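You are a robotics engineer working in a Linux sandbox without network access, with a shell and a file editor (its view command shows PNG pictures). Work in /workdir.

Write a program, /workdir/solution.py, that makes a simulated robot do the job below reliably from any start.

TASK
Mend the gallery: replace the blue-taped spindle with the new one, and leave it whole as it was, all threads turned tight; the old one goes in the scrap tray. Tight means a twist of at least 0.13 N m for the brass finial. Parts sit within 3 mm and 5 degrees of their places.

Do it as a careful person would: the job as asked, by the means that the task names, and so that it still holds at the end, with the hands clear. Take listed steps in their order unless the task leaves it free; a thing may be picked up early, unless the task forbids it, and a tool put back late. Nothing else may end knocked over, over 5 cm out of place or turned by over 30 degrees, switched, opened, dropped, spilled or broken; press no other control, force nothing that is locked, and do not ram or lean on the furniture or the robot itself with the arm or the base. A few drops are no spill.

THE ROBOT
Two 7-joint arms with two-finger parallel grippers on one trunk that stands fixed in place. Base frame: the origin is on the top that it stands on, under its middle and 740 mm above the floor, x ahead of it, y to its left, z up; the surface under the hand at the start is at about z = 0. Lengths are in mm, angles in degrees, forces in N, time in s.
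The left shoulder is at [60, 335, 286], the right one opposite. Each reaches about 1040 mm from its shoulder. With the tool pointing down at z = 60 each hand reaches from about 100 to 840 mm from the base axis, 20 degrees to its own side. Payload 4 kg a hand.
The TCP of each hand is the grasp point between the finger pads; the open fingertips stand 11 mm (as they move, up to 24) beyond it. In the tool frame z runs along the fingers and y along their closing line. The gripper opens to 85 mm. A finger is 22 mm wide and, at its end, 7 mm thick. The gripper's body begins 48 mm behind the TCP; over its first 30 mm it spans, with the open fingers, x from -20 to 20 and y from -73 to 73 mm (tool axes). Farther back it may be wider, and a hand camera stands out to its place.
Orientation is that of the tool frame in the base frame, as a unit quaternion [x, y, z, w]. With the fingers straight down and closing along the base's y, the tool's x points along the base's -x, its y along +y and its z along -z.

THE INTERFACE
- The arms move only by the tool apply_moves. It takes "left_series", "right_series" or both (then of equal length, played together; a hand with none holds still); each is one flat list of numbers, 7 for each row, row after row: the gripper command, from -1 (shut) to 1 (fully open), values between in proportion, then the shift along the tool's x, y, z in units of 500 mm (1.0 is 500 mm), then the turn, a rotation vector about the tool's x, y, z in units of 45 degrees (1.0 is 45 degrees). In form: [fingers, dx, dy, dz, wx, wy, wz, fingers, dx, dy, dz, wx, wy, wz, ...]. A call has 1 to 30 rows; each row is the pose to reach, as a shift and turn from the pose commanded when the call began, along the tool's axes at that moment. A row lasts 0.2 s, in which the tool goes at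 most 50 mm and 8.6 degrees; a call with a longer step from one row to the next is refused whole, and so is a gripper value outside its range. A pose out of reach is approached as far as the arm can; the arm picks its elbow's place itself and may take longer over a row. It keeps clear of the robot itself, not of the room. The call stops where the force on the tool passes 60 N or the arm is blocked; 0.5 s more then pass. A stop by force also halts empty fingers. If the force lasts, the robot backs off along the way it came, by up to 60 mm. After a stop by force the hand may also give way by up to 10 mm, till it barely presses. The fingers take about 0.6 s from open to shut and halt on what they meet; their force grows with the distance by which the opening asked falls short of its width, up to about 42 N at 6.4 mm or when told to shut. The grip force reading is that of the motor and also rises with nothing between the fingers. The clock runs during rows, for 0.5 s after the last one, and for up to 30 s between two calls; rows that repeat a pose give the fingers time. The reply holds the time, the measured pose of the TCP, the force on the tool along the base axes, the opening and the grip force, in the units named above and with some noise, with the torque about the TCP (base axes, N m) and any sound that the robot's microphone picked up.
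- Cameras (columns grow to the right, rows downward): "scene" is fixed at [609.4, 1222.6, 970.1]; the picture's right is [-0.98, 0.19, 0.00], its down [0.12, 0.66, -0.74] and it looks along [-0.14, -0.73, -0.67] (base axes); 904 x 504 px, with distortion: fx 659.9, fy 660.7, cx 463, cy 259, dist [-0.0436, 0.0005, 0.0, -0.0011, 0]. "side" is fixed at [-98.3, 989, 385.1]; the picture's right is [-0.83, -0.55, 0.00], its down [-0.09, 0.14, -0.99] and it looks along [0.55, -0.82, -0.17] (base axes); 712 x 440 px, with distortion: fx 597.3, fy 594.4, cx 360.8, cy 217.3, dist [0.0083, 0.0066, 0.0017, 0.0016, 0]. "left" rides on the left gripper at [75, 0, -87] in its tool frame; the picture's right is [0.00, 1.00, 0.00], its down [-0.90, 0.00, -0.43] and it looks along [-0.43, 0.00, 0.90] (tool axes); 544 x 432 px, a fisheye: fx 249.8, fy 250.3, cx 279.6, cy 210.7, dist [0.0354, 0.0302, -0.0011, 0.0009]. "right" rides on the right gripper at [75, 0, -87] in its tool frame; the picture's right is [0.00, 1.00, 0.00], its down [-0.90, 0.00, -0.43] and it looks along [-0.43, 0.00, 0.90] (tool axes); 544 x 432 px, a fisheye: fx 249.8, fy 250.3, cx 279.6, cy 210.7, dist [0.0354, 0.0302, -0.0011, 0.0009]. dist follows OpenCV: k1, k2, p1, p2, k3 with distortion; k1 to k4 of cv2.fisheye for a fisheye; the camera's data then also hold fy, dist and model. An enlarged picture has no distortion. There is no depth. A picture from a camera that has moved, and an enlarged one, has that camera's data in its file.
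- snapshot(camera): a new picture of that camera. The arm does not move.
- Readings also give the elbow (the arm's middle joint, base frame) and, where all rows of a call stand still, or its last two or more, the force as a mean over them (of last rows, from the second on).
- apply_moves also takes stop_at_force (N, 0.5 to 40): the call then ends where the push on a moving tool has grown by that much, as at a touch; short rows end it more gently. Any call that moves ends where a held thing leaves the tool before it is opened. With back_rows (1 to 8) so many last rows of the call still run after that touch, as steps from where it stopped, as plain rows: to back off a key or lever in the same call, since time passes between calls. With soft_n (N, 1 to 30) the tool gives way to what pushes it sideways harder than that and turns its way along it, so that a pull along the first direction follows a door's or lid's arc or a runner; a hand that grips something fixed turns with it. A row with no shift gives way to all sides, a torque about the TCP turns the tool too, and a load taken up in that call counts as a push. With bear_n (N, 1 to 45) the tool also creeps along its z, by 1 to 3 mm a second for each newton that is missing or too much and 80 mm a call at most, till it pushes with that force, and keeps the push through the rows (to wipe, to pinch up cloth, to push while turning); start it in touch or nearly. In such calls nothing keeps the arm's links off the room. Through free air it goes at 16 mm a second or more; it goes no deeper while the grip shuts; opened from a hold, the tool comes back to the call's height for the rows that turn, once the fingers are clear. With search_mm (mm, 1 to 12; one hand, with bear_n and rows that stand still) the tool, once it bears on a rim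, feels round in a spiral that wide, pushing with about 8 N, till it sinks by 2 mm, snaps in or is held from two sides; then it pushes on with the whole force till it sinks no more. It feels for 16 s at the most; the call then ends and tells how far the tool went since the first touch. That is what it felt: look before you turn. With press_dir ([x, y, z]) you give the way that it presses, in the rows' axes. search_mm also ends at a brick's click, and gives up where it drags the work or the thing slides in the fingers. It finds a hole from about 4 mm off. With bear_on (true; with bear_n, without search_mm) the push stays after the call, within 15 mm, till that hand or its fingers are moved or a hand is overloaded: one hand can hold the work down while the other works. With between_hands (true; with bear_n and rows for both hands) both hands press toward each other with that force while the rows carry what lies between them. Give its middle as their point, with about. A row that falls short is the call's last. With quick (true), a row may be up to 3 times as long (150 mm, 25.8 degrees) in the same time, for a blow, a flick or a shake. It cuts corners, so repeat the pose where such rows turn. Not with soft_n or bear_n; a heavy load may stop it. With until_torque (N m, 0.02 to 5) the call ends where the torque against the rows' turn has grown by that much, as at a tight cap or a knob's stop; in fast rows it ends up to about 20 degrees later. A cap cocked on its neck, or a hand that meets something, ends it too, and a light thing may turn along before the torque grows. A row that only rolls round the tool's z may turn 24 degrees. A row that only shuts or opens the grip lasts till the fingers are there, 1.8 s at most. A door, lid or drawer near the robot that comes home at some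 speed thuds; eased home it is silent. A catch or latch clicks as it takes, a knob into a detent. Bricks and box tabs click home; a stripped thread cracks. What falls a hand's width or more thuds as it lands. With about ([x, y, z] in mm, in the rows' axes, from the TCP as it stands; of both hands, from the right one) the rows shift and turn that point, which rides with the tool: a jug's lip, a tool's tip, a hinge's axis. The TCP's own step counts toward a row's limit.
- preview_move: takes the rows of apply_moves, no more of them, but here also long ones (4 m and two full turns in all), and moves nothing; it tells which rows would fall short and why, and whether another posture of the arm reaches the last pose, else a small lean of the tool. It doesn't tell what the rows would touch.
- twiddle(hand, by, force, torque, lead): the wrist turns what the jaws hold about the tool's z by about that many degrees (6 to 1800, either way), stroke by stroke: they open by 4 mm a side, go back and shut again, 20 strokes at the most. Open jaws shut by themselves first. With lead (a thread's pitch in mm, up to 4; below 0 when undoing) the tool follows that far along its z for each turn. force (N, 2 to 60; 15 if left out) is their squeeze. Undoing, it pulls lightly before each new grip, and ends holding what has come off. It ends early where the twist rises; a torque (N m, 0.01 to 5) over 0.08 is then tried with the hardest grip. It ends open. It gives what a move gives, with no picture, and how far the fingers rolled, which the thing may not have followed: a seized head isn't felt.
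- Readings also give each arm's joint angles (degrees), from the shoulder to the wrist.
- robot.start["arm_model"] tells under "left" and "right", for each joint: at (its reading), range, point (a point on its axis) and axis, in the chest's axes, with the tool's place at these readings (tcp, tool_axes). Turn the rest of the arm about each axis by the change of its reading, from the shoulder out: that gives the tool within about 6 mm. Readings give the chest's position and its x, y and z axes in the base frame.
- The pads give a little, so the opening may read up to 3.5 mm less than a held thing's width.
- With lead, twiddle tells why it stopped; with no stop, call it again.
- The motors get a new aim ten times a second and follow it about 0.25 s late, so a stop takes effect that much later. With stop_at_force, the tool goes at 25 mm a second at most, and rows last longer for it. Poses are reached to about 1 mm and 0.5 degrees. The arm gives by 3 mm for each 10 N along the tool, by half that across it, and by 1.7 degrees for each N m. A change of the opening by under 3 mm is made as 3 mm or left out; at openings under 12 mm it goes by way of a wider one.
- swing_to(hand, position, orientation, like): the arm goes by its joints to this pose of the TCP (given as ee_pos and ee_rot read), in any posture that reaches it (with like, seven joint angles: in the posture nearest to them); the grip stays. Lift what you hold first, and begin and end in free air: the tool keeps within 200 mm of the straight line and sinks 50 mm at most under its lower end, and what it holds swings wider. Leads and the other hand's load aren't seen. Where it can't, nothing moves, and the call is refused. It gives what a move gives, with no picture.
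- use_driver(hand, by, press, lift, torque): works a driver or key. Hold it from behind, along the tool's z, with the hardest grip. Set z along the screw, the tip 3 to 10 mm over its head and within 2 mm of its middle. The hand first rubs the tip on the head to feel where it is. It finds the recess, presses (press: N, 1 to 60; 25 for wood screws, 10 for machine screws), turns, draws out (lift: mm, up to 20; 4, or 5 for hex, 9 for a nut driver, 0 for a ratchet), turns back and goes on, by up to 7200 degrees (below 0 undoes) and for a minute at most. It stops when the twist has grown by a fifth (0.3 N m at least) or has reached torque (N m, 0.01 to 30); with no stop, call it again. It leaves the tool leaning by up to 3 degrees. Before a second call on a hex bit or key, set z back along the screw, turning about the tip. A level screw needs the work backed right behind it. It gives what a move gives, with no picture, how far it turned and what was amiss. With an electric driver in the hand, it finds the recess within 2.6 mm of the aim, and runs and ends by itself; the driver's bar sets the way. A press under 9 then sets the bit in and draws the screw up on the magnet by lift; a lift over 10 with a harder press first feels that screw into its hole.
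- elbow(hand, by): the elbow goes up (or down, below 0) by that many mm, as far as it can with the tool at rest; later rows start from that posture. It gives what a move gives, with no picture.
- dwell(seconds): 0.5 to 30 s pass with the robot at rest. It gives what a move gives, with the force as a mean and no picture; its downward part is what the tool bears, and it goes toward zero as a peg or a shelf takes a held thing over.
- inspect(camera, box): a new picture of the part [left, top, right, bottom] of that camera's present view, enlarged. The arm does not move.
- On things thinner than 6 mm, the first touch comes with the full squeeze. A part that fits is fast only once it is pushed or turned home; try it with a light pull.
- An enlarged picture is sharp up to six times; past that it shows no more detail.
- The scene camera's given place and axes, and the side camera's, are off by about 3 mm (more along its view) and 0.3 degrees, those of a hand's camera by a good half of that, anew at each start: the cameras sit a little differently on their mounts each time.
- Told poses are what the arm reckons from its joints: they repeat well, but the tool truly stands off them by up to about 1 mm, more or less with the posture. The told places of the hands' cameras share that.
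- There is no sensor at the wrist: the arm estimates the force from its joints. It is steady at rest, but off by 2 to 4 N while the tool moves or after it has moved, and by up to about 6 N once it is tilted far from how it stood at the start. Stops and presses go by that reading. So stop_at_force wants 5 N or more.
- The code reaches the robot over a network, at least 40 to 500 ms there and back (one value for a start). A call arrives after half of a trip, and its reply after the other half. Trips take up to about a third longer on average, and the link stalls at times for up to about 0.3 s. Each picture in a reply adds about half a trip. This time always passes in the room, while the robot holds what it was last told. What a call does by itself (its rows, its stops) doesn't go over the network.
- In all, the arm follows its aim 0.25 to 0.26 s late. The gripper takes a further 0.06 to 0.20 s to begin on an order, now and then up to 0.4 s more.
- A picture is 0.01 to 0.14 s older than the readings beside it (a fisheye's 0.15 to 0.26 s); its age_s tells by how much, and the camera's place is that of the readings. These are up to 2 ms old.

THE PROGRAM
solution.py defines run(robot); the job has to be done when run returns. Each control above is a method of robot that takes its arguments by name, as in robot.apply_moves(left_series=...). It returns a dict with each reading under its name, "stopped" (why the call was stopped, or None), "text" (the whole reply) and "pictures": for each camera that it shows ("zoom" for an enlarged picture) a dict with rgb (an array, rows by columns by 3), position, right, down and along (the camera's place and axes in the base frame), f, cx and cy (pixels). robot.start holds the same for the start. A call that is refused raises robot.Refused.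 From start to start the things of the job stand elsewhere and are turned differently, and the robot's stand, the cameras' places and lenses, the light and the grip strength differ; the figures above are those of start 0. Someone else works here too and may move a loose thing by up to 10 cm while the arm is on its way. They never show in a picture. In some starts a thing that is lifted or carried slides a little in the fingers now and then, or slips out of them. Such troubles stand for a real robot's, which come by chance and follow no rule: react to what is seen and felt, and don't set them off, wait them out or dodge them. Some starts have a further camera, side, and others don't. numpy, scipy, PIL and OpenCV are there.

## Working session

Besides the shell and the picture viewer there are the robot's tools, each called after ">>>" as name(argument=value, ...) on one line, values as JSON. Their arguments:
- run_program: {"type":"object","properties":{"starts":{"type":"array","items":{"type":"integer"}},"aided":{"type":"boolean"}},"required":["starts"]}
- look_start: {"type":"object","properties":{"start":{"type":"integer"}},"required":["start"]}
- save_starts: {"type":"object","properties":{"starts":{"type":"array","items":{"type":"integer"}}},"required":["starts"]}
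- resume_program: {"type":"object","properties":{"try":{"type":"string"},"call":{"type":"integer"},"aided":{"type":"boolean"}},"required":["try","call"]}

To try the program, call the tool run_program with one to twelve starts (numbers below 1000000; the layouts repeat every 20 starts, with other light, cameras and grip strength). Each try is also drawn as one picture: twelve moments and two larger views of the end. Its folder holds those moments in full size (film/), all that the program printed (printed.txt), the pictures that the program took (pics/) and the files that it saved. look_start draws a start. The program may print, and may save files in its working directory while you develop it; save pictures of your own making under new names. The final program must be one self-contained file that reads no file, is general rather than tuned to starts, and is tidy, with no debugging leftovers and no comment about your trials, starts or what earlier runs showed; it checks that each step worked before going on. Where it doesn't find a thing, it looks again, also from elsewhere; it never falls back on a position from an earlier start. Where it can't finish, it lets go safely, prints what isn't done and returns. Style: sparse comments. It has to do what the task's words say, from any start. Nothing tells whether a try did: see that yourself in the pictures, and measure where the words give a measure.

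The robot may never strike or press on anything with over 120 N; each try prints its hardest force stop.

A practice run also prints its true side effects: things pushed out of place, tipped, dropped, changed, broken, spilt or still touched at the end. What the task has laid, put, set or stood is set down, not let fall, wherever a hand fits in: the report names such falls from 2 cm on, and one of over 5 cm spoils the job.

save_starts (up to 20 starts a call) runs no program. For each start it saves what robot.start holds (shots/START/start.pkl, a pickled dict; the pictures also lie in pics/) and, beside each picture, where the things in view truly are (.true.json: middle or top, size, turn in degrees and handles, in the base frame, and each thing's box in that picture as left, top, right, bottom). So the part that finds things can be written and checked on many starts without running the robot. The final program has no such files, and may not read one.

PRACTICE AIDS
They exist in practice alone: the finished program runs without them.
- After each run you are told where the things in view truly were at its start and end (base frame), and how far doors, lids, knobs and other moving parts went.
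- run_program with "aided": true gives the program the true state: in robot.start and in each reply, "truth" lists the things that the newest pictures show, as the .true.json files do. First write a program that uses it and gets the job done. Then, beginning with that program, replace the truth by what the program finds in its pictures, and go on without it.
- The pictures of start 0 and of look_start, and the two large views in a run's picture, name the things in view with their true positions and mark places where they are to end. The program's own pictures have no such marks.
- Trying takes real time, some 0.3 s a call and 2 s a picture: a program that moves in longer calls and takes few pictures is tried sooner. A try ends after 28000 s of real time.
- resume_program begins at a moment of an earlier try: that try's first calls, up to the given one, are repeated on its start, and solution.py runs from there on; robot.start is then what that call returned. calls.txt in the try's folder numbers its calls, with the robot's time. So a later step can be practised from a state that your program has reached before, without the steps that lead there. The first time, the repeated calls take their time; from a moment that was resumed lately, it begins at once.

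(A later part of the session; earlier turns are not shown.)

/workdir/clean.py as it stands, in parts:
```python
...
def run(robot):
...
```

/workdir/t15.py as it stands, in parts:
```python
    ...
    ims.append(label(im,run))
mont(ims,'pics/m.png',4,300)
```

>>> run_program(starts=[40100,41203,42307,43409,44511,45613,46714,47817,48918,50001,51102,52205])

```text
start 40100: the program ran to its end; ended at 1517 s after 512 calls; force stops 0; side effects: none; picture: runs/051_start40100/film.png
truly, at the start (base frame, mm): spindle middle [416.0, 390.0, 76.0], turned -180.0 degrees; spindle middle [372.0, 390.0, 76.0], turned -180.0 degrees; spindle middle [522.0, 302.0, 67.0], turned 144.0 degrees; spindle middle [284.0, 390.0, 76.0], turned -180.0 degrees; top rail middle [350.0, 390.0, 128.0], turned 180.0 degrees; brass finial middle [462.0, 390.0, 155.0], turned -180.0 degrees; brass finial middle [238.0, 390.0, 155.0], turned -180.0 degrees; blue-taped spindle middle [328.0, 390.0, 76.0], turned -180.0 degrees; scrap tray top [668.0, 390.0, 4.0], turned -179.0 degrees; gallery base middle [350.0, 390.0, 77.0], turned -180.0 degrees; broad diamond middle [375.0, 78.0, 10.0], turned -86.0 degrees; broad diamond middle [280.0, 30.0, 10.0], turned -82.0 degrees; broad diamond middle [470.0, 30.0, 10.0], turned -99.0 degrees; broad diamond middle [280.0, 125.0, 10.0], turned -96.0 degrees; broad diamond middle [470.0, 125.0, 10.0], turned -83.0 degrees; parquetry leaflet middle [639.0, 10.0, 133.0], turned -90.0 degrees
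truly, at the end (base frame, mm): spindle middle [417.0, 390.0, 76.0], turned -179.0 degrees; spindle middle [373.0, 390.0, 76.0], turned 180.0 degrees; spindle middle [329.0, 390.0, 76.0], turned 45.0 degrees; spindle middle [285.0, 390.0, 76.0], turned 178.0 degrees; top rail middle [351.0, 390.0, 128.0], turned -180.0 degrees; brass finial middle [463.0, 391.0, 155.0], turned -128.0 degrees; brass finial middle [239.0, 389.0, 155.0], turned -119.0 degrees; blue-taped spindle middle [668.0, 390.0, 12.0], turned -178.0 degrees; scrap tray top [669.0, 390.0, 4.0], turned -179.0 degrees; gallery base middle [351.0, 390.0, 77.0], turned -180.0 degrees; spindle block middle [522.0, 302.0, 11.0], turned 144.0 degrees; slim diamond middle [375.0, -378.0, 10.0], turned -86.0 degrees; broad diamond middle [470.0, 125.0, 10.0], turned -83.0 degrees; broad diamond middle [280.0, 125.0, 10.0], turned -96.0 degrees; slim diamond middle [470.0, -330.0, 10.0], turned -99.0 degrees; ten-sided frame middle [335.0, -150.0, 12.0], turned -90.0 degrees

start 41203: the program ran to its end; ended at 1051 s after 358 calls; force stops 0; side effects: none; picture: runs/051_start41203/film.png
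truly, at the start (base frame, mm): spindle middle [416.0, 290.0, 76.0], turned -180.0 degrees; spindle middle [372.0, 290.0, 76.0], turned -180.0 degrees; spindle middle [566.0, 259.0, 67.0], turned -160.0 degrees; spindle middle [284.0, 290.0, 76.0], turned -180.0 degrees; top rail middle [350.0, 290.0, 128.0], turned 180.0 degrees; brass finial middle [462.0, 290.0, 155.0], turned -180.0 degrees; brass finial middle [238.0, 290.0, 155.0], turned -180.0 degrees; blue-taped spindle middle [328.0, 290.0, 76.0], turned -180.0 degrees; scrap tray top [687.0, 262.0, 4.0], turned -180.0 degrees; broad diamond middle [470.0, 25.0, 10.0], turned -83.0 degrees; gallery base middle [350.0, 290.0, 77.0], turned -180.0 degrees; broad diamond middle [375.0, -22.0, 10.0], turned -86.0 degrees; parquetry leaflet middle [639.0, -90.0, 133.0], turned -90.0 degrees; broad diamond middle [470.0, -70.0, 10.0], turned -99.0 degrees; broad diamond middle [280.0, 25.0, 10.0], turned -96.0 degrees; spindle block middle [566.0, 259.0, 11.0], turned -160.0 degrees
truly, at the end (base frame, mm): spindle middle [417.0, 290.0, 76.0], turned -179.0 degrees; spindle middle [373.0, 290.0, 76.0], turned -179.0 degrees; spindle middle [329.0, 289.0, 76.0], turned -160.0 degrees; spindle middle [285.0, 289.0, 76.0], turned -179.0 degrees; top rail middle [351.0, 290.0, 128.0], turned -180.0 degrees; brass finial middle [463.0, 291.0, 155.0], turned -124.0 degrees; brass finial middle [239.0, 289.0, 155.0], turned -130.0 degrees; blue-taped spindle middle [691.0, 263.0, 12.0], turned 3.0 degrees; scrap tray top [688.0, 262.0, 4.0], turned -180.0 degrees; gallery base middle [351.0, 290.0, 77.0], turned -180.0 degrees; spindle block middle [566.0, 259.0, 11.0], turned -160.0 degrees; ten-sided frame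 middle [335.0, -250.0, 12.0], turned -90.0 degrees; slim diamond middle [375.0, -478.0, 10.0], turned -86.0 degrees; slim diamond middle [470.0, -430.0, 10.0], turned -99.0 degrees

start 42307: the program ran to its end; ended at 1055 s after 386 calls; force stops 0; side effects: none; picture: runs/051_start42307/film.png
truly, at the start (base frame, mm): spindle middle [366.0, 390.0, 76.0], turned -180.0 degrees; spindle middle [322.0, 390.0, 76.0], turned -180.0 degrees; spindle middle [438.0, 305.0, 67.0], turned -180.0 degrees; spindle middle [234.0, 390.0, 76.0], turned -180.0 degrees; top rail middle [300.0, 390.0, 128.0], turned 180.0 degrees; brass finial middle [412.0, 390.0, 155.0], turned -180.0 degrees; brass finial middle [188.0, 390.0, 155.0], turned -180.0 degrees; blue-taped spindle middle [278.0, 390.0, 76.0], turned -180.0 degrees; scrap tray top [627.0, 374.0, 4.0], turned -176.0 degrees; parquetry leaflet middle [589.0, 10.0, 133.0], turned -90.0 degrees; broad diamond middle [420.0, 125.0, 10.0], turned -83.0 degrees; broad diamond middle [420.0, 30.0, 10.0], turned -99.0 degrees; broad diamond middle [325.0, 78.0, 10.0], turned -86.0 degrees; gallery base middle [300.0, 390.0, 77.0], turned -180.0 degrees; spindle block middle [438.0, 305.0, 11.0], turned -180.0 degrees; broad diamond middle [230.0, 125.0, 10.0], turned -96.0 degrees
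truly, at the end (base frame, mm): spindle middle [365.0, 390.0, 76.0], turned 180.0 degrees; spindle middle [321.0, 390.0, 76.0], turned -180.0 degrees; spindle middle [277.0, 390.0, 76.0], turned -180.0 degrees; spindle middle [233.0, 389.0, 76.0], turned 180.0 degrees; top rail middle [299.0, 389.0, 128.0], turned -180.0 degrees; brass finial middle [411.0, 391.0, 155.0], turned -128.0 degrees; brass finial middle [187.0, 389.0, 155.0], turned -147.0 degrees; blue-taped spindle middle [626.0, 374.0, 12.0], turned 5.0 degrees; scrap tray top [630.0, 375.0, 4.0], turned -175.0 degrees; gallery base middle [299.0, 390.0, 77.0], turned -180.0 degrees; spindle block middle [438.0, 305.0, 11.0], turned -180.0 degrees; broad diamond middle [420.0, 125.0, 10.0], turned -83.0 degrees; slim diamond middle [325.0, -378.0, 10.0], turned -86.0 degrees; slim diamond middle [420.0, -330.0, 10.0], turned -99.0 degrees; scrap tray middle [630.0, 375.0, 18.0], turned -175.0 degrees; slim diamond middle [420.0, -425.0, 10.0], turned -83.0 degrees

start 43409: the program ran to its end; ended at 943 s after 364 calls; force stops 0; side effects: none; picture: runs/051_start43409/film.png
truly, at the start (base frame, mm): spindle middle [366.0, 340.0, 76.0], turned -180.0 degrees; spindle middle [322.0, 340.0, 76.0], turned -180.0 degrees; spindle middle [401.0, 253.0, 67.0], turned 152.0 degrees; spindle middle [234.0, 340.0, 76.0], turned -180.0 degrees; top rail middle [300.0, 340.0, 128.0], turned 180.0 degrees; brass finial middle [412.0, 340.0, 155.0], turned -180.0 degrees; brass finial middle [188.0, 340.0, 155.0], turned -180.0 degrees; blue-taped spindle middle [278.0, 340.0, 76.0], turned -180.0 degrees; scrap tray top [626.0, 312.0, 4.0], turned -178.0 degrees; parquetry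 leaflet middle [589.0, -40.0, 133.0], turned -90.0 degrees; broad diamond middle [420.0, -20.0, 10.0], turned -99.0 degrees; broad diamond middle [420.0, 75.0, 10.0], turned -83.0 degrees; broad diamond middle [325.0, 28.0, 10.0], turned -86.0 degrees; gallery base middle [300.0, 340.0, 77.0], turned -180.0 degrees; broad diamond middle [230.0, -20.0, 10.0], turned -82.0 degrees; broad diamond middle [230.0, 75.0, 10.0], turned -96.0 degrees
truly, at the end (base frame, mm): spindle middle [367.0, 341.0, 76.0], turned -179.0 degrees; spindle middle [323.0, 341.0, 76.0], turned -179.0 degrees; spindle middle [279.0, 340.0, 76.0], turned 153.0 degrees; spindle middle [235.0, 340.0, 76.0], turned -177.0 degrees; top rail middle [301.0, 340.0, 128.0], turned -180.0 degrees; brass finial middle [413.0, 341.0, 155.0], turned -119.0 degrees; brass finial middle [189.0, 340.0, 155.0], turned -152.0 degrees; blue-taped spindle middle [626.0, 314.0, 12.0], turned 2.0 degrees; scrap tray top [626.0, 312.0, 4.0], turned -178.0 degrees; gallery base middle [301.0, 340.0, 77.0], turned -180.0 degrees; spindle block middle [401.0, 253.0, 11.0], turned 152.0 degrees; slim diamond middle [420.0, -380.0, 10.0], turned -99.0 degrees; scrap tray middle [626.0, 312.0, 18.0], turned -178.0 degrees; ten-sided frame middle [285.0, -200.0, 12.0], turned -90.0 degrees; slim diamond middle [325.0, -428.0, 10.0], turned -86.0 degrees; broad diamond middle [420.0, 75.0, 10.0], turned -83.0 degrees

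start 44511: the program ran to its end; ended at 1253 s after 466 calls; force stops 0; side effects: none; picture: runs/051_start44511/film.png
truly, at the start (base frame, mm): spindle middle [416.0, 290.0, 76.0], turned -180.0 degrees; spindle middle [372.0, 290.0, 76.0], turned -180.0 degrees; spindle middle [563.0, 331.0, 67.0], turned -178.0 degrees; spindle middle [284.0, 290.0, 76.0], turned -180.0 degrees; top rail middle [350.0, 290.0, 128.0], turned 180.0 degrees; brass finial middle [462.0, 290.0, 155.0], turned -180.0 degrees; brass finial middle [238.0, 290.0, 155.0], turned -180.0 degrees; blue-taped spindle middle [328.0, 290.0, 76.0], turned -180.0 degrees; scrap tray top [669.0, 271.0, 4.0], turned -179.0 degrees; broad diamond middle [375.0, -22.0, 10.0], turned -86.0 degrees; broad diamond middle [280.0, 25.0, 10.0], turned -96.0 degrees; broad diamond middle [470.0, 25.0, 10.0], turned -83.0 degrees; broad diamond middle [280.0, -70.0, 10.0], turned -82.0 degrees; broad diamond middle [470.0, -70.0, 10.0], turned -99.0 degrees; gallery base middle [350.0, 290.0, 77.0], turned -180.0 degrees; parquetry leaflet middle [639.0, -90.0, 133.0], turned -90.0 degrees
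truly, at the end (base frame, mm): spindle middle [415.0, 290.0, 76.0], turned -180.0 degrees; spindle middle [371.0, 290.0, 76.0], turned -180.0 degrees; spindle middle [328.0, 289.0, 76.0], turned -154.0 degrees; spindle middle [284.0, 289.0, 76.0], turned -179.0 degrees; top rail middle [349.0, 289.0, 128.0], turned -180.0 degrees; brass finial middle [462.0, 291.0, 155.0], turned -127.0 degrees; brass finial middle [238.0, 289.0, 155.0], turned -131.0 degrees; blue-taped spindle middle [673.0, 273.0, 12.0], turned 1.0 degrees; scrap tray top [670.0, 271.0, 4.0], turned -179.0 degrees; gallery base middle [350.0, 290.0, 77.0], turned -180.0 degrees; spindle block middle [563.0, 331.0, 11.0], turned -178.0 degrees; ten-sided frame middle [335.0, -250.0, 12.0], turned -90.0 degrees; slim diamond middle [375.0, -478.0, 10.0], turned -86.0 degrees; slim diamond middle [470.0, -430.0, 10.0], turned -99.0 degrees; scrap tray middle [670.0, 271.0, 18.0], turned -179.0 degrees

start 45613: the program ran to its end; ended at 1102 s after 413 calls; force stops 0; side effects: none; picture: runs/051_start45613/film.png
truly, at the start (base frame, mm): spindle middle [366.0, 340.0, 76.0], turned -180.0 degrees; spindle middle [322.0, 340.0, 76.0], turned -180.0 degrees; spindle middle [513.0, 348.0, 67.0], turned -167.0 degrees; spindle middle [234.0, 340.0, 76.0], turned -180.0 degrees; top rail middle [300.0, 340.0, 128.0], turned 180.0 degrees; brass finial middle [412.0, 340.0, 155.0], turned -180.0 degrees; brass finial middle [188.0, 340.0, 155.0], turned -180.0 degrees; blue-taped spindle middle [278.0, 340.0, 76.0], turned -180.0 degrees; scrap tray top [630.0, 338.0, 4.0], turned -176.0 degrees; broad diamond middle [420.0, 75.0, 10.0], turned -83.0 degrees;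 parquetry leaflet middle [589.0, -40.0, 133.0], turned -90.0 degrees; broad diamond middle [325.0, 28.0, 10.0], turned -86.0 degrees; broad diamond middle [420.0, -20.0, 10.0], turned -99.0 degrees; broad diamond middle [230.0, 75.0, 10.0], turned -96.0 degrees; gallery base middle [300.0, 340.0, 77.0], turned -180.0 degrees; broad diamond middle [230.0, -20.0, 10.0], turned -82.0 degrees
truly, at the end (base frame, mm): spindle middle [366.0, 339.0, 76.0], turned -178.0 degrees; spindle middle [323.0, 339.0, 76.0], turned -179.0 degrees; spindle middle [279.0, 339.0, 76.0], turned -165.0 degrees; spindle middle [235.0, 339.0, 76.0], turned -178.0 degrees; top rail middle [300.0, 339.0, 128.0], turned -180.0 degrees; brass finial middle [413.0, 339.0, 155.0], turned -120.0 degrees; brass finial middle [189.0, 339.0, 155.0], turned -152.0 degrees; blue-taped spindle middle [626.0, 338.0, 12.0], turned 3.0 degrees; scrap tray top [630.0, 338.0, 4.0], turned -176.0 degrees; gallery base middle [301.0, 339.0, 77.0], turned -180.0 degrees; spindle block middle [513.0, 348.0, 11.0], turned -167.0 degrees; slim diamond middle [420.0, -380.0, 10.0], turned -99.0 degrees; ten-sided frame middle [285.0, -200.0, 12.0], turned -90.0 degrees; scrap tray middle [630.0, 338.0, 18.0], turned -176.0 degrees; slim diamond middle [325.0, -428.0, 10.0], turned -86.0 degrees; broad diamond middle [420.0, 75.0, 10.0], turned -83.0 degrees

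start 46714: the program ran to its end; ended at 1050 s after 385 calls; force stops 0; side effects: none; picture: runs/051_start46714/film.png
truly, at the start (base frame, mm): spindle middle [366.0, 290.0, 76.0], turned -180.0 degrees; spindle middle [322.0, 290.0, 76.0], turned -180.0 degrees; spindle middle [496.0, 355.0, 67.0], turned -175.0 degrees; spindle middle [234.0, 290.0, 76.0], turned -180.0 degrees; top rail middle [300.0, 290.0, 128.0], turned 180.0 degrees; brass finial middle [412.0, 290.0, 155.0], turned -180.0 degrees; brass finial middle [188.0, 290.0, 155.0], turned -180.0 degrees; blue-taped spindle middle [278.0, 290.0, 76.0], turned -180.0 degrees; scrap tray top [619.0, 238.0, 4.0], turned -175.0 degrees; broad diamond middle [420.0, 25.0, 10.0], turned -83.0 degrees; broad diamond middle [325.0, -22.0, 10.0], turned -86.0 degrees; broad diamond middle [420.0, -70.0, 10.0], turned -99.0 degrees; parquetry leaflet middle [589.0, -90.0, 133.0], turned -90.0 degrees; broad diamond middle [230.0, 25.0, 10.0], turned -96.0 degrees; broad diamond middle [230.0, -70.0, 10.0], turned -82.0 degrees; gallery base middle [300.0, 290.0, 77.0], turned -180.0 degrees
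truly, at the end (base frame, mm): spindle middle [367.0, 291.0, 76.0], turned -180.0 degrees; spindle middle [323.0, 290.0, 76.0], turned -179.0 degrees; spindle middle [279.0, 290.0, 76.0], turned -173.0 degrees; spindle middle [235.0, 290.0, 76.0], turned -179.0 degrees; top rail middle [302.0, 291.0, 128.0], turned -180.0 degrees; brass finial middle [413.0, 291.0, 155.0], turned -125.0 degrees; brass finial middle [189.0, 290.0, 155.0], turned -150.0 degrees; blue-taped spindle middle [612.0, 239.0, 12.0], turned 6.0 degrees; scrap tray top [619.0, 238.0, 4.0], turned -175.0 degrees; gallery base middle [301.0, 290.0, 77.0], turned -180.0 degrees; spindle block middle [496.0, 355.0, 11.0], turned -175.0 degrees; ten-sided frame middle [285.0, -250.0, 12.0], turned -90.0 degrees; scrap tray middle [619.0, 238.0, 18.0], turned -175.0 degrees; slim diamond middle [420.0, -430.0, 10.0], turned -99.0 degrees; slim diamond middle [325.0, -478.0, 10.0], turned -86.0 degrees

start 47817: the program ran to its end; ended at 905 s after 353 calls; force stops 0; side effects: none; picture: runs/051_start47817/film.png
truly, at the start (base frame, mm): spindle middle [416.0, 290.0, 76.0], turned -180.0 degrees; spindle middle [372.0, 290.0, 76.0], turned -180.0 degrees; spindle middle [465.0, 207.0, 67.0], turned 176.0 degrees; spindle middle [284.0, 290.0, 76.0], turned -180.0 degrees; top rail middle [350.0, 290.0, 128.0], turned 180.0 degrees; brass finial middle [462.0, 290.0, 155.0], turned -180.0 degrees; brass finial middle [238.0, 290.0, 155.0], turned -180.0 degrees; blue-taped spindle middle [328.0, 290.0, 76.0], turned -180.0 degrees; scrap tray top [662.0, 247.0, 4.0], turned 177.0 degrees; broad diamond middle [375.0, -22.0, 10.0], turned -86.0 degrees; broad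 diamond middle [470.0, 25.0, 10.0], turned -83.0 degrees; broad diamond middle [280.0, 25.0, 10.0], turned -96.0 degrees; broad diamond middle [470.0, -70.0, 10.0], turned -99.0 degrees; broad diamond middle [280.0, -70.0, 10.0], turned -82.0 degrees; parquetry leaflet middle [639.0, -90.0, 133.0], turned -90.0 degrees; spindle block middle [465.0, 207.0, 11.0], turned 176.0 degrees
truly, at the end (base frame, mm): spindle middle [415.0, 289.0, 76.0], turned 178.0 degrees; spindle middle [371.0, 289.0, 76.0], turned 179.0 degrees; spindle middle [327.0, 290.0, 76.0], turned 175.0 degrees; spindle middle [283.0, 290.0, 76.0], turned -180.0 degrees; top rail middle [349.0, 289.0, 128.0], turned 180.0 degrees; brass finial middle [461.0, 289.0, 155.0], turned -126.0 degrees; brass finial middle [237.0, 290.0, 155.0], turned -126.0 degrees; blue-taped spindle middle [655.0, 249.0, 12.0], turned -3.0 degrees; scrap tray top [662.0, 247.0, 4.0], turned 177.0 degrees; gallery base middle [349.0, 290.0, 77.0], turned 180.0 degrees; spindle block middle [465.0, 207.0, 11.0], turned 176.0 degrees; ten-sided frame middle [335.0, -250.0, 12.0], turned -90.0 degrees; slim diamond middle [375.0, -478.0, 10.0], turned -86.0 degrees; slim diamond middle [470.0, -430.0, 10.0], turned -99.0 degrees; scrap tray middle [662.0, 247.0, 18.0], turned 177.0 degrees

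start 48918: the program ran to its end; ended at 1004 s after 351 calls; force stops 0; side effects: none; picture: runs/051_start48918/film.png
truly, at the start (base frame, mm): spindle middle [416.0, 290.0, 76.0], turned -180.0 degrees; spindle middle [372.0, 290.0, 76.0], turned -180.0 degrees; spindle middle [565.0, 276.0, 67.0], turned -172.0 degrees; spindle middle [284.0, 290.0, 76.0], turned -180.0 degrees; top rail middle [350.0, 290.0, 128.0], turned 180.0 degrees; brass finial middle [462.0, 290.0, 155.0], turned -180.0 degrees; brass finial middle [238.0, 290.0, 155.0], turned -180.0 degrees; blue-taped spindle middle [328.0, 290.0, 76.0], turned -180.0 degrees; scrap tray top [683.0, 224.0, 4.0], turned -177.0 degrees; broad diamond middle [375.0, -22.0, 10.0], turned -86.0 degrees; broad diamond middle [470.0, 25.0, 10.0], turned -83.0 degrees; broad diamond middle [280.0, 25.0, 10.0], turned -96.0 degrees; broad diamond middle [470.0, -70.0, 10.0], turned -99.0 degrees; broad diamond middle [280.0, -70.0, 10.0], turned -82.0 degrees; parquetry leaflet middle [639.0, -90.0, 133.0], turned -90.0 degrees; gallery base middle [350.0, 290.0, 77.0], turned -180.0 degrees
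truly, at the end (base frame, mm): spindle middle [417.0, 291.0, 76.0], turned -179.0 degrees; spindle middle [373.0, 290.0, 76.0], turned -179.0 degrees; spindle middle [329.0, 290.0, 76.0], turned -170.0 degrees; spindle middle [285.0, 289.0, 76.0], turned -179.0 degrees; top rail middle [351.0, 290.0, 128.0], turned -180.0 degrees; brass finial middle [463.0, 291.0, 155.0], turned -124.0 degrees; brass finial middle [239.0, 289.0, 155.0], turned -126.0 degrees; blue-taped spindle middle [681.0, 225.0, 12.0], turned 3.0 degrees; scrap tray top [683.0, 224.0, 4.0], turned -177.0 degrees; gallery base middle [351.0, 290.0, 77.0], turned -180.0 degrees; spindle block middle [565.0, 276.0, 11.0], turned -172.0 degrees; ten-sided frame middle [335.0, -250.0, 12.0], turned -90.0 degrees; slim diamond middle [375.0, -478.0, 10.0], turned -86.0 degrees; slim diamond middle [470.0, -430.0, 10.0], turned -99.0 degrees

start 50001: the program ran to its end; ended at 1110 s after 368 calls; force stops 0; side effects: none; picture: runs/051_start50001/film.png
truly, at the start (base frame, mm): spindle middle [416.0, 290.0, 76.0], turned -180.0 degrees; spindle middle [372.0, 290.0, 76.0], turned -180.0 degrees; spindle middle [483.0, 214.0, 67.0], turned -159.0 degrees; spindle middle [284.0, 290.0, 76.0], turned -180.0 degrees; top rail middle [350.0, 290.0, 128.0], turned 180.0 degrees; brass finial middle [462.0, 290.0, 155.0], turned -180.0 degrees; brass finial middle [238.0, 290.0, 155.0], turned -180.0 degrees; blue-taped spindle middle [328.0, 290.0, 76.0], turned -180.0 degrees; scrap tray top [666.0, 295.0, 4.0], turned 177.0 degrees; broad diamond middle [375.0, -22.0, 10.0], turned -86.0 degrees; broad diamond middle [280.0, 25.0, 10.0], turned -96.0 degrees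; gallery base middle [350.0, 290.0, 77.0], turned -180.0 degrees; broad diamond middle [470.0, 25.0, 10.0], turned -83.0 degrees; broad diamond middle [280.0, -70.0, 10.0], turned -82.0 degrees; broad diamond middle [470.0, -70.0, 10.0], turned -99.0 degrees; spindle block middle [483.0, 214.0, 11.0], turned -159.0 degrees
truly, at the end (base frame, mm): spindle middle [415.0, 290.0, 76.0], turned -180.0 degrees; spindle middle [371.0, 290.0, 76.0], turned 180.0 degrees; spindle middle [327.0, 289.0, 76.0], turned -160.0 degrees; spindle middle [283.0, 289.0, 76.0], turned -179.0 degrees; top rail middle [348.0, 289.0, 128.0], turned -180.0 degrees; brass finial middle [461.0, 291.0, 155.0], turned -128.0 degrees; brass finial middle [237.0, 289.0, 155.0], turned -140.0 degrees; blue-taped spindle middle [663.0, 295.0, 12.0], turned -3.0 degrees; scrap tray top [666.0, 295.0, 4.0], turned 177.0 degrees; gallery base middle [349.0, 290.0, 77.0], turned -180.0 degrees; spindle block middle [483.0, 214.0, 11.0], turned -159.0 degrees; ten-sided frame middle [335.0, -250.0, 12.0], turned -90.0 degrees; slim diamond middle [375.0, -478.0, 10.0], turned -86.0 degrees; slim diamond middle [470.0, -430.0, 10.0], turned -99.0 degrees; scrap tray middle [666.0, 295.0, 18.0], turned 177.0 degrees

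start 51102: the program ran to its end; ended at 932 s after 362 calls; force stops 0; side effects: none; picture: runs/051_start51102/film.png
truly, at the start (base frame, mm): spindle middle [366.0, 440.0, 76.0], turned -180.0 degrees; spindle middle [322.0, 440.0, 76.0], turned -180.0 degrees; spindle middle [399.0, 353.0, 67.0], turned 148.0 degrees; spindle middle [234.0, 440.0, 76.0], turned -180.0 degrees; top rail middle [300.0, 440.0, 128.0], turned 180.0 degrees; brass finial middle [412.0, 440.0, 155.0], turned -180.0 degrees; brass finial middle [188.0, 440.0, 155.0], turned -180.0 degrees; blue-taped spindle middle [278.0, 440.0, 76.0], turned -180.0 degrees; scrap tray top [619.0, 380.0, 4.0], turned -176.0 degrees; gallery base middle [300.0, 440.0, 77.0], turned -180.0 degrees; parquetry leaflet middle [589.0, 60.0, 133.0], turned -90.0 degrees; broad diamond middle [420.0, 80.0, 10.0], turned -99.0 degrees; broad diamond middle [325.0, 128.0, 10.0], turned -86.0 degrees; spindle block middle [399.0, 353.0, 11.0], turned 148.0 degrees; broad diamond middle [420.0, 175.0, 10.0], turned -83.0 degrees; broad diamond middle [230.0, 80.0, 10.0], turned -82.0 degrees
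truly, at the end (base frame, mm): spindle middle [367.0, 440.0, 76.0], turned 180.0 degrees; spindle middle [323.0, 440.0, 76.0], turned -180.0 degrees; spindle middle [279.0, 440.0, 76.0], turned 148.0 degrees; spindle middle [235.0, 440.0, 76.0], turned -180.0 degrees; top rail middle [301.0, 440.0, 128.0], turned -180.0 degrees; brass finial middle [413.0, 440.0, 155.0], turned -122.0 degrees; brass finial middle [189.0, 440.0, 155.0], turned -133.0 degrees; blue-taped spindle middle [614.0, 385.0, 12.0], turned 5.0 degrees; scrap tray top [620.0, 380.0, 4.0], turned -176.0 degrees; spindle block middle [399.0, 353.0, 11.0], turned 148.0 degrees; gallery base middle [301.0, 440.0, 77.0], turned 180.0 degrees; broad diamond middle [420.0, 175.0, 10.0], turned -83.0 degrees; slim diamond middle [325.0, -328.0, 10.0], turned -86.0 degrees; broad diamond middle [325.0, 128.0, 10.0], turned -86.0 degrees; broad diamond middle [230.0, 175.0, 10.0], turned -96.0 degrees; slim diamond middle [420.0, -280.0, 10.0], turned -99.0 degrees

start 52205: the program ran to its end; ended at 896 s after 358 calls; force stops 0; side effects: none; picture: runs/051_start52205/film.png
truly, at the start (base frame, mm): spindle middle [366.0, 290.0, 76.0], turned -180.0 degrees; spindle middle [322.0, 290.0, 76.0], turned -180.0 degrees; spindle middle [511.0, 226.0, 67.0], turned 168.0 degrees; spindle middle [234.0, 290.0, 76.0], turned -180.0 degrees; top rail middle [300.0, 290.0, 128.0], turned 180.0 degrees; brass finial middle [412.0, 290.0, 155.0], turned -180.0 degrees; brass finial middle [188.0, 290.0, 155.0], turned -180.0 degrees; blue-taped spindle middle [278.0, 290.0, 76.0], turned -180.0 degrees; scrap tray top [621.0, 266.0, 4.0], turned -178.0 degrees; broad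 diamond middle [420.0, 25.0, 10.0], turned -83.0 degrees; broad diamond middle [325.0, -22.0, 10.0], turned -86.0 degrees; parquetry leaflet middle [589.0, -90.0, 133.0], turned -90.0 degrees; broad diamond middle [420.0, -70.0, 10.0], turned -99.0 degrees; broad diamond middle [230.0, 25.0, 10.0], turned -96.0 degrees; broad diamond middle [230.0, -70.0, 10.0], turned -82.0 degrees; gallery base middle [300.0, 290.0, 77.0], turned -180.0 degrees
truly, at the end (base frame, mm): spindle middle [365.0, 290.0, 76.0], turned 180.0 degrees; spindle middle [321.0, 290.0, 76.0], turned -179.0 degrees; spindle middle [277.0, 290.0, 76.0], turned 169.0 degrees; spindle middle [233.0, 290.0, 76.0], turned -179.0 degrees; top rail middle [299.0, 290.0, 128.0], turned -180.0 degrees; brass finial middle [411.0, 291.0, 155.0], turned -126.0 degrees; brass finial middle [187.0, 289.0, 155.0], turned -157.0 degrees; blue-taped spindle middle [619.0, 267.0, 12.0], turned 2.0 degrees; scrap tray top [622.0, 266.0, 4.0], turned -178.0 degrees; gallery base middle [299.0, 290.0, 77.0], turned -180.0 degrees; spindle block middle [511.0, 226.0, 11.0], turned 168.0 degrees; ten-sided frame middle [285.0, -250.0, 12.0], turned -90.0 degrees; scrap tray middle [622.0, 266.0, 18.0], turned -178.0 degrees; slim diamond middle [420.0, -430.0, 10.0], turned -99.0 degrees; slim diamond middle [325.0, -478.0, 10.0], turned -86.0 degrees
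```

```bash
cd /workdir; for d in runs/051_*; do echo $d printed=$(wc -c < $d/printed.txt) $(awk '{print $4}' $d/calls.txt | sort | uniq -c | tr -s ' \n' ' '); done; ls runs/051_start40100; ls runs/051_start40100/pics | wc -l; head -3 runs/051_start40100/calls.txt; cat runs/051_start40100/pics/$(ls runs/051_start40100/pics | grep json | sed -n 20p)
```

```text
runs/051_start40100 printed=0 340 apply_moves 106 inspect 10 preview_move 47 snapshot 7 swing_to 2 twiddle
runs/051_start41203 printed=0 248 apply_moves 74 inspect 5 preview_move 23 snapshot 6 swing_to 2 twiddle
runs/051_start42307 printed=0 267 apply_moves 78 inspect 6 preview_move 28 snapshot 5 swing_to 2 twiddle
runs/051_start43409 printed=0 255 apply_moves 74 inspect 5 preview_move 23 snapshot 5 swing_to 2 twiddle
runs/051_start44511 printed=0 311 apply_moves 103 inspect 6 preview_move 37 snapshot 7 swing_to 2 twiddle
runs/051_start45613 printed=0 287 apply_moves 83 inspect 6 preview_move 28 snapshot 7 swing_to 2 twiddle
runs/051_start46714 printed=0 268 apply_moves 78 inspect 6 preview_move 26 snapshot 5 swing_to 2 twiddle
runs/051_start47817 printed=0 243 apply_moves 74 inspect 5 preview_move 23 snapshot 6 swing_to 2 twiddle
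runs/051_start48918 printed=0 241 apply_moves 74 inspect 5 preview_move 23 snapshot 6 swing_to 2 twiddle
runs/051_start50001 printed=0 251 apply_moves 79 inspect 5 preview_move 24 snapshot 7 swing_to 2 twiddle
runs/051_start51102 printed=0 251 apply_moves 74 inspect 5 preview_move 23 snapshot 7 swing_to 2 twiddle
runs/051_start52205 printed=0 249 apply_moves 74 inspect 5 preview_move 23 snapshot 5 swing_to 2 twiddle
calls.txt
film
film.png
pics
printed.txt
solution.py
314
1 2.2 s swing_to
2 5.7 s apply_moves
3 6.0 s snapshot
{"position": [466.2, 465.1, 304.5], "right": [0.9992, -0.0391, 0.0011], "down": [-0.0358, -0.9022, 0.4299], "along": [-0.0158, -0.4296, -0.9029], "f": 1476.4, "cx": 281.9, "cy": 233.3, "age_s": 0.236}
```

View /workdir/runs/051_start40100/film.png

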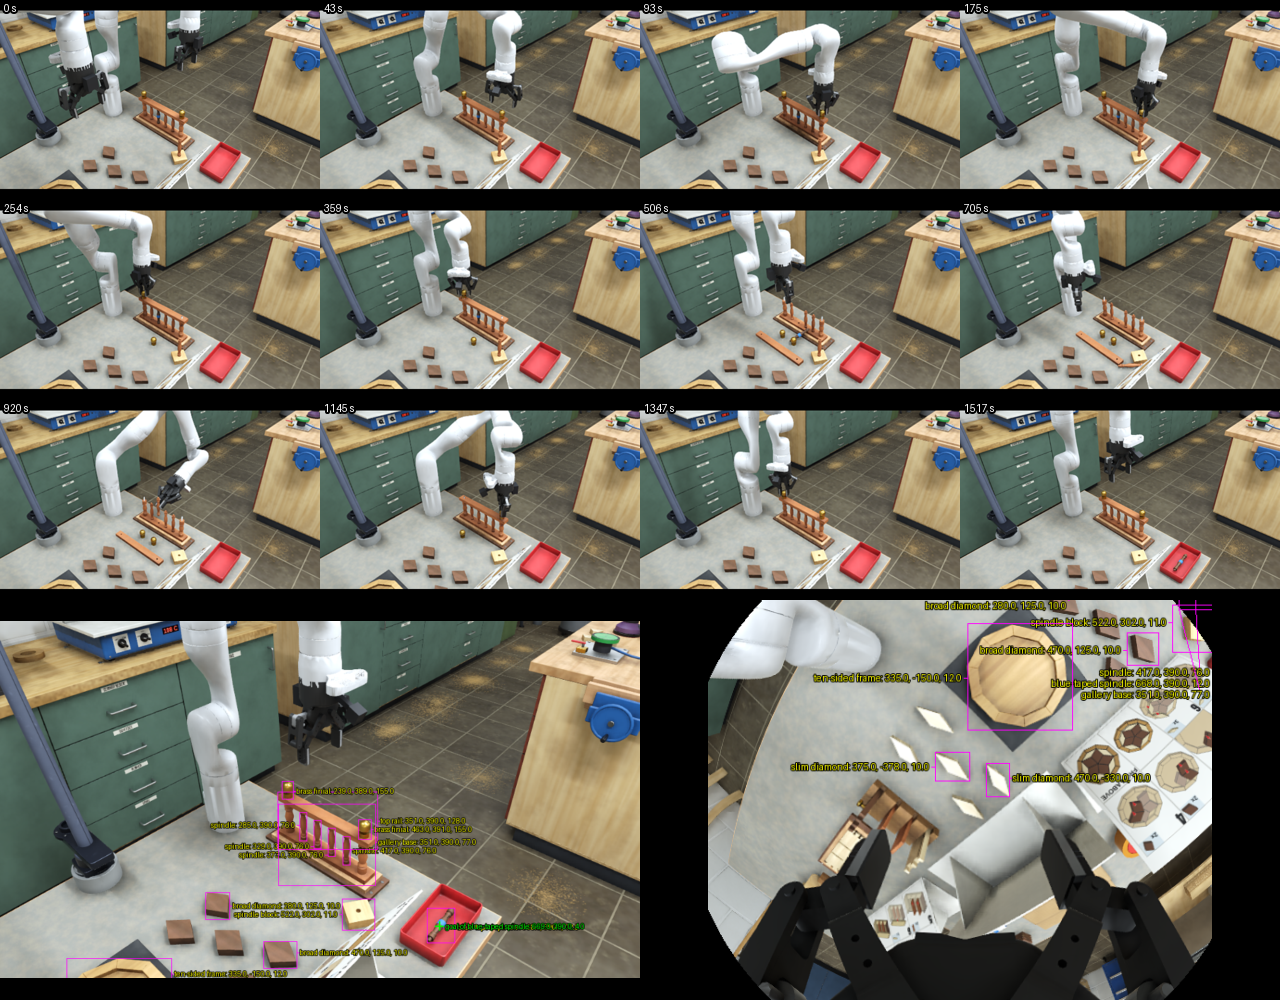

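```bash
cd /workdir; python3 - <<'E'
import cv2,glob,numpy as np
fs=sorted(glob.glob('runs/051_start40100/film/*.png')); print(fs, cv2.imread(fs[0]).shape)
ims=[]
for k in (6,7,8,9,10,11):
    im=cv2.imread(fs[k]); h,w=im.shape[:2]
    c=im[int(.3*h):,int(.25*w):int(.85*w)]
    c=cv2.resize(c,(520,340),interpolation=cv2.INTER_CUBIC); cv2.putText(c,fs[k].split('/')[-1],(4,18),0,.6,(255,255,255),2); ims.append(c)
cv2.imwrite('pics/m.png',np.vstack([np.hstack(ims[:3]),np.hstack(ims[3:])]))
import json
def sheet(run,t0,t1,out,cols=8,size=195):
    ims=[]
    calls=[l.split() for l in open(f'runs/{run}/calls.txt')]
    pics=[c for c in calls if c[3] in('snapshot','inspect')]
    fs=sorted(f for f in glob.glob(f'runs/{run}/pics/*.png') if not f.split('/')[-1].startswith('000'))
    print(len(pics),len(fs))
    for c,f in zip(pics,fs):
        if t0<=float(c[1])<=t1:
            im=cv2.resize(cv2.imread(f),(size,size),interpolation=cv2.INTER_AREA); cv2.putText(im,f'#{c[0]} {c[1]}',(3,14),0,.45,(0,255,255),1); ims.append(im)
    ims+= [0*ims[0]]*(-len(ims)%cols)
    cv2.imwrite(out,np.vstack([np.hstack(ims[i:i+cols]) for i in range(0,len(ims),cols)]))
sheet('051_start40100',440,790,'pics/m2.png')
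import inspect
E
```

```text
['runs/051_start40100/film/00_0s.png', 'runs/051_start40100/film/01_43s.png', 'runs/051_start40100/film/02_93s.png', 'runs/051_start40100/film/03_175s.png', 'runs/051_start40100/film/04_254s.png', 'runs/051_start40100/film/05_359s.png', 'runs/051_start40100/film/06_506s.png', 'runs/051_start40100/film/07_705s.png', 'runs/051_start40100/film/08_920s.png', 'runs/051_start40100/film/09_1145s.png', 'runs/051_start40100/film/10_1347s.png', 'runs/051_start40100/film/11_1517s.png'] (400, 640, 3)
153 153
```

View /workdir/pics/m.png

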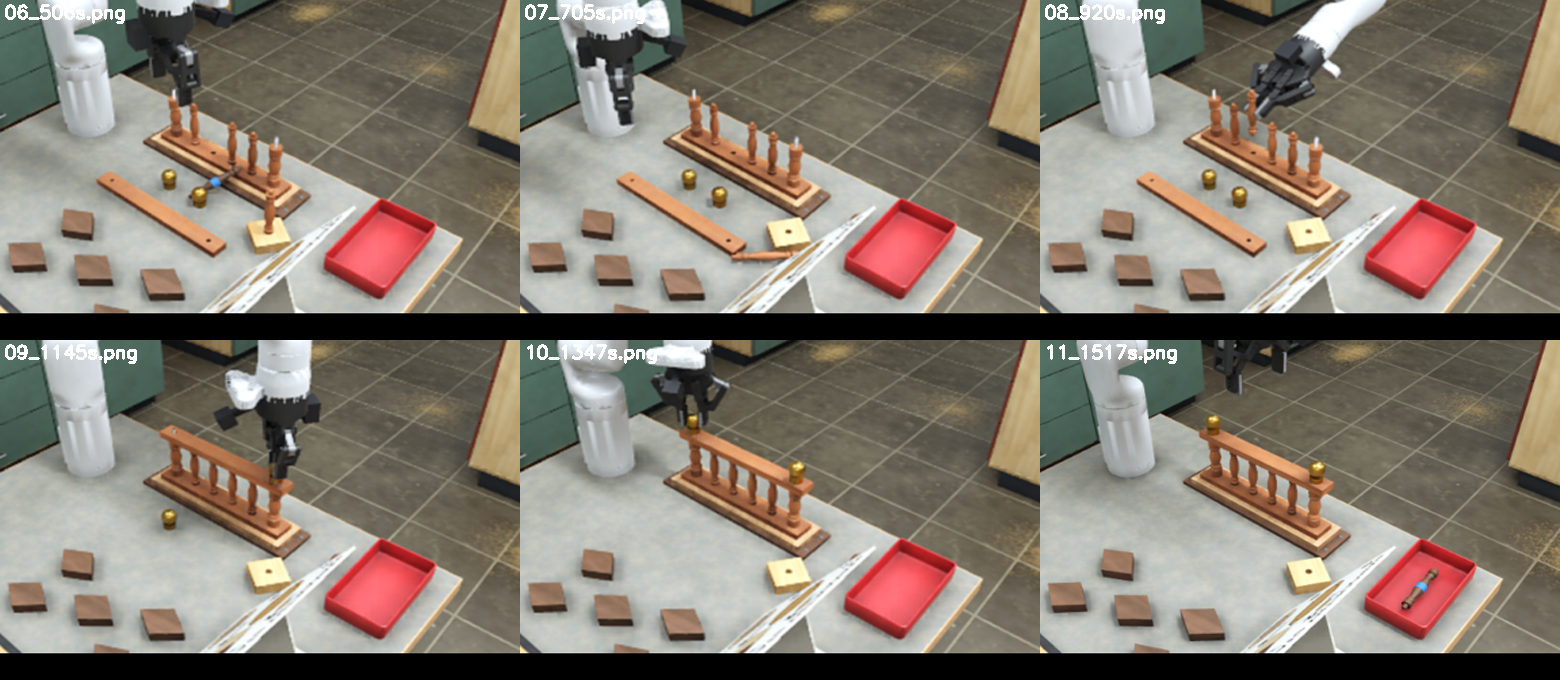

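View /workdir/pics/m2.png

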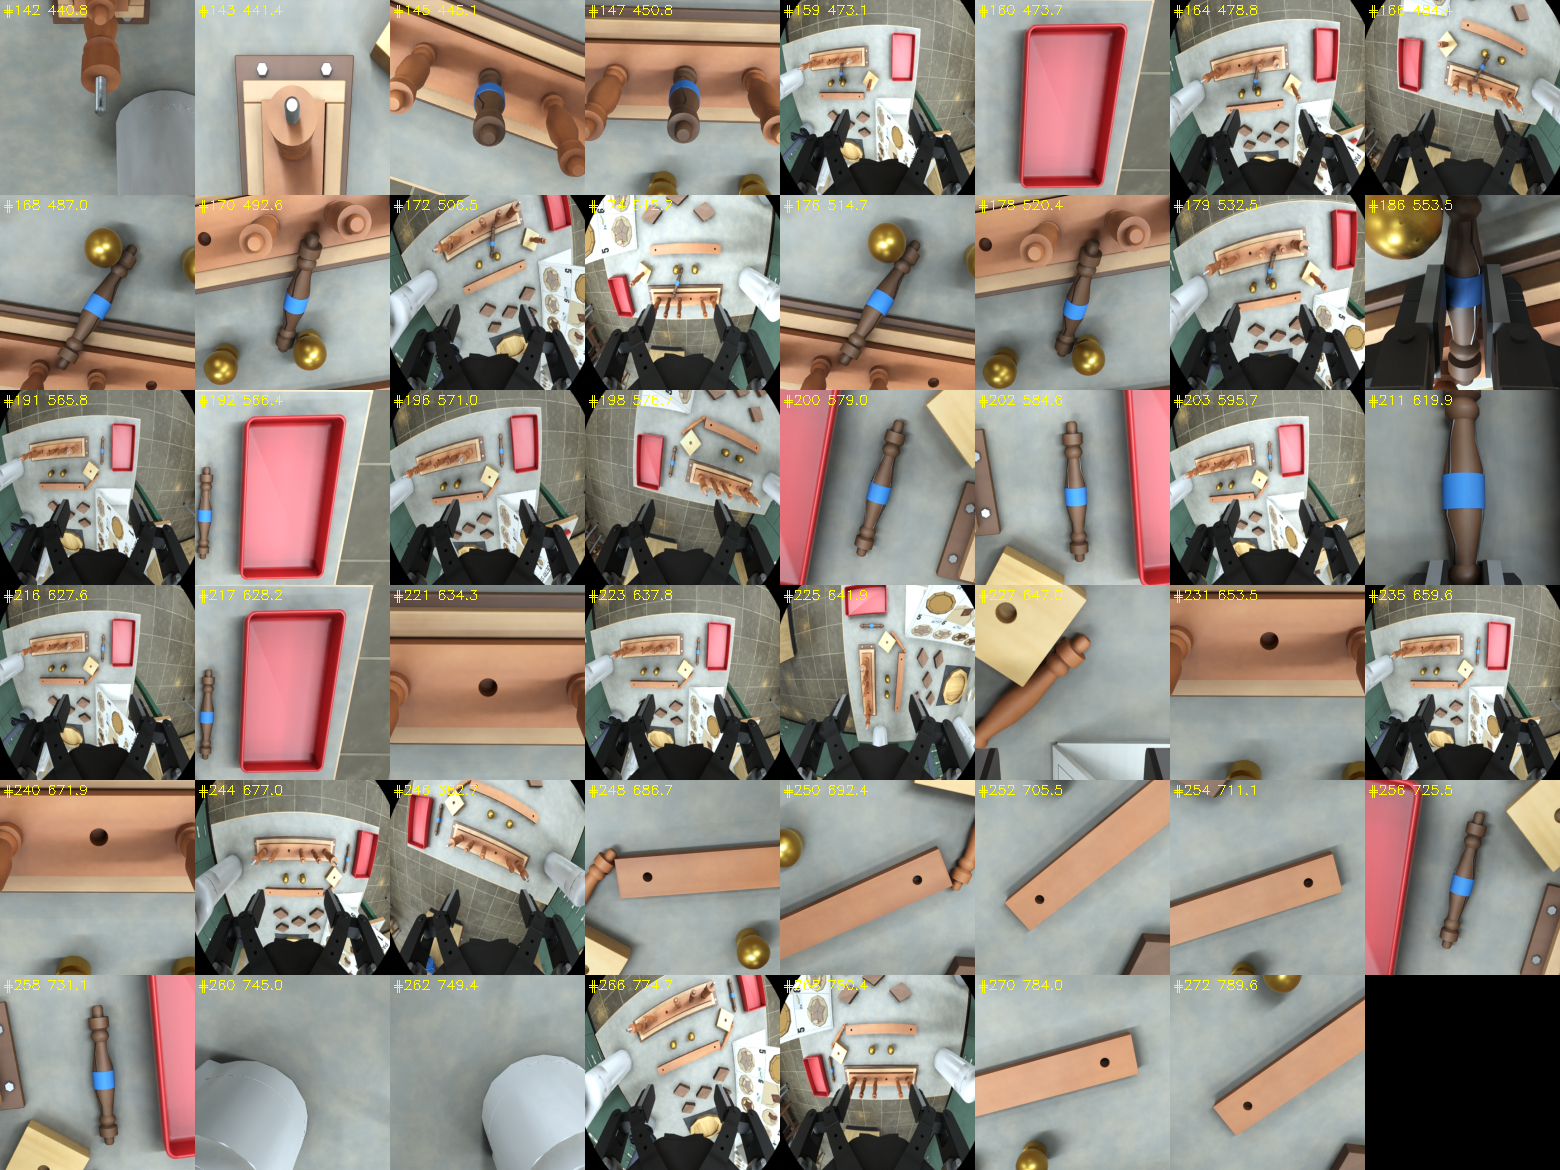

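```bash
cd /workdir; cat > sheet.py <<'E'
import cv2,glob,numpy as np,difflib,sys
def calls(run): return [l.split() for l in open(f'runs/{run}/calls.txt')]
def tiles(run,a,b,size=195):
    ims=[]; pics=[c for c in calls(run) if c[3] in('snapshot','inspect')]
    fs=sorted(f for f in glob.glob(f'runs/{run}/pics/*.png') if not f.split('/')[-1].startswith('000'))
    for c,f in zip(pics,fs):
        if a<=int(c[0])<=b:
            im=cv2.resize(cv2.imread(f),(size,size),interpolation=cv2.INTER_AREA); cv2.putText(im,f'{run[-5:]} #{c[0]} {c[1]}',(3,14),0,.45,(0,255,255),1); ims.append(im)
    return ims
def save(ims,out,cols=8):
    ims=ims+[0*ims[0]]*(-len(ims)%cols)
    cv2.imwrite(out,np.vstack([np.hstack(ims[i:i+cols]) for i in range(0,len(ims),cols)]))
def seq(run):
    c=[x for x in calls(run) if x[3] in('snapshot','inspect','preview_move','twiddle')]; return ''.join(x[3][0] for x in c),c
if __name__=='__main__':
    ref,_=seq('051_start48918'); print(ref)
    for r in sorted(glob.glob('runs/051_*')):
        r=r[5:]; s,c=seq(r)
        print(r,[(op,c[min(j1,len(c)-1)][0],c[min(j2,len(c)-1)][0],s[j1:j2]) for op,i1,i2,j1,j2 in difflib.SequenceMatcher(None,ref,s,autojunk=False).get_opcodes() if op!='equal'])
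E
python3 sheet.py
```

```text
sssssiiiiiiiisiiiiiiiiiiisiiiiiiisiiiiiiiisssisiiiiiiissiispiiiiiiissiispipiiiiiitiissiispipiiiiiitiisis
051_start40100 [('insert', '160', '164', 'i'), ('insert', '170', '174', 'is'), ('insert', '178', '307', 'ispisissiispisiissiisissiiiiiiiissiiiispissiisp'), ('insert', '483', '511', 'siispisssis')]
051_start41203 []
051_start42307 [('insert', '155', '191', 'ississiisp')]
051_start43409 []
051_start44511 [('insert', '142', '215', 'ssiiiissiissiiiissiiiissiiiisiii'), ('insert', '257', '291', 'iiiiiissiisp')]
051_start45613 [('delete', '160', '160', ''), ('insert', '183', '238', 'iiiiissiispiiisis')]
051_start46714 [('insert', '310', '330', 'issiispi')]
051_start47817 []
051_start48918 []
051_start50001 [('insert', '113', '122', 'is'), ('insert', '267', '289', 'iiii')]
051_start51102 []
051_start52205 []
```

```bash
cd /workdir; python3 - <<'E'
from sheet import *
save(tiles('051_start44511',135,295),'pics/m.png',9)
save(tiles('051_start42307',150,200)+tiles('051_start45613',150,245)+tiles('051_start46714',300,335)+tiles('051_start50001',108,125)+tiles('051_start50001',262,292),'pics/m2.png',10)
E
```

```text
(no output)
```

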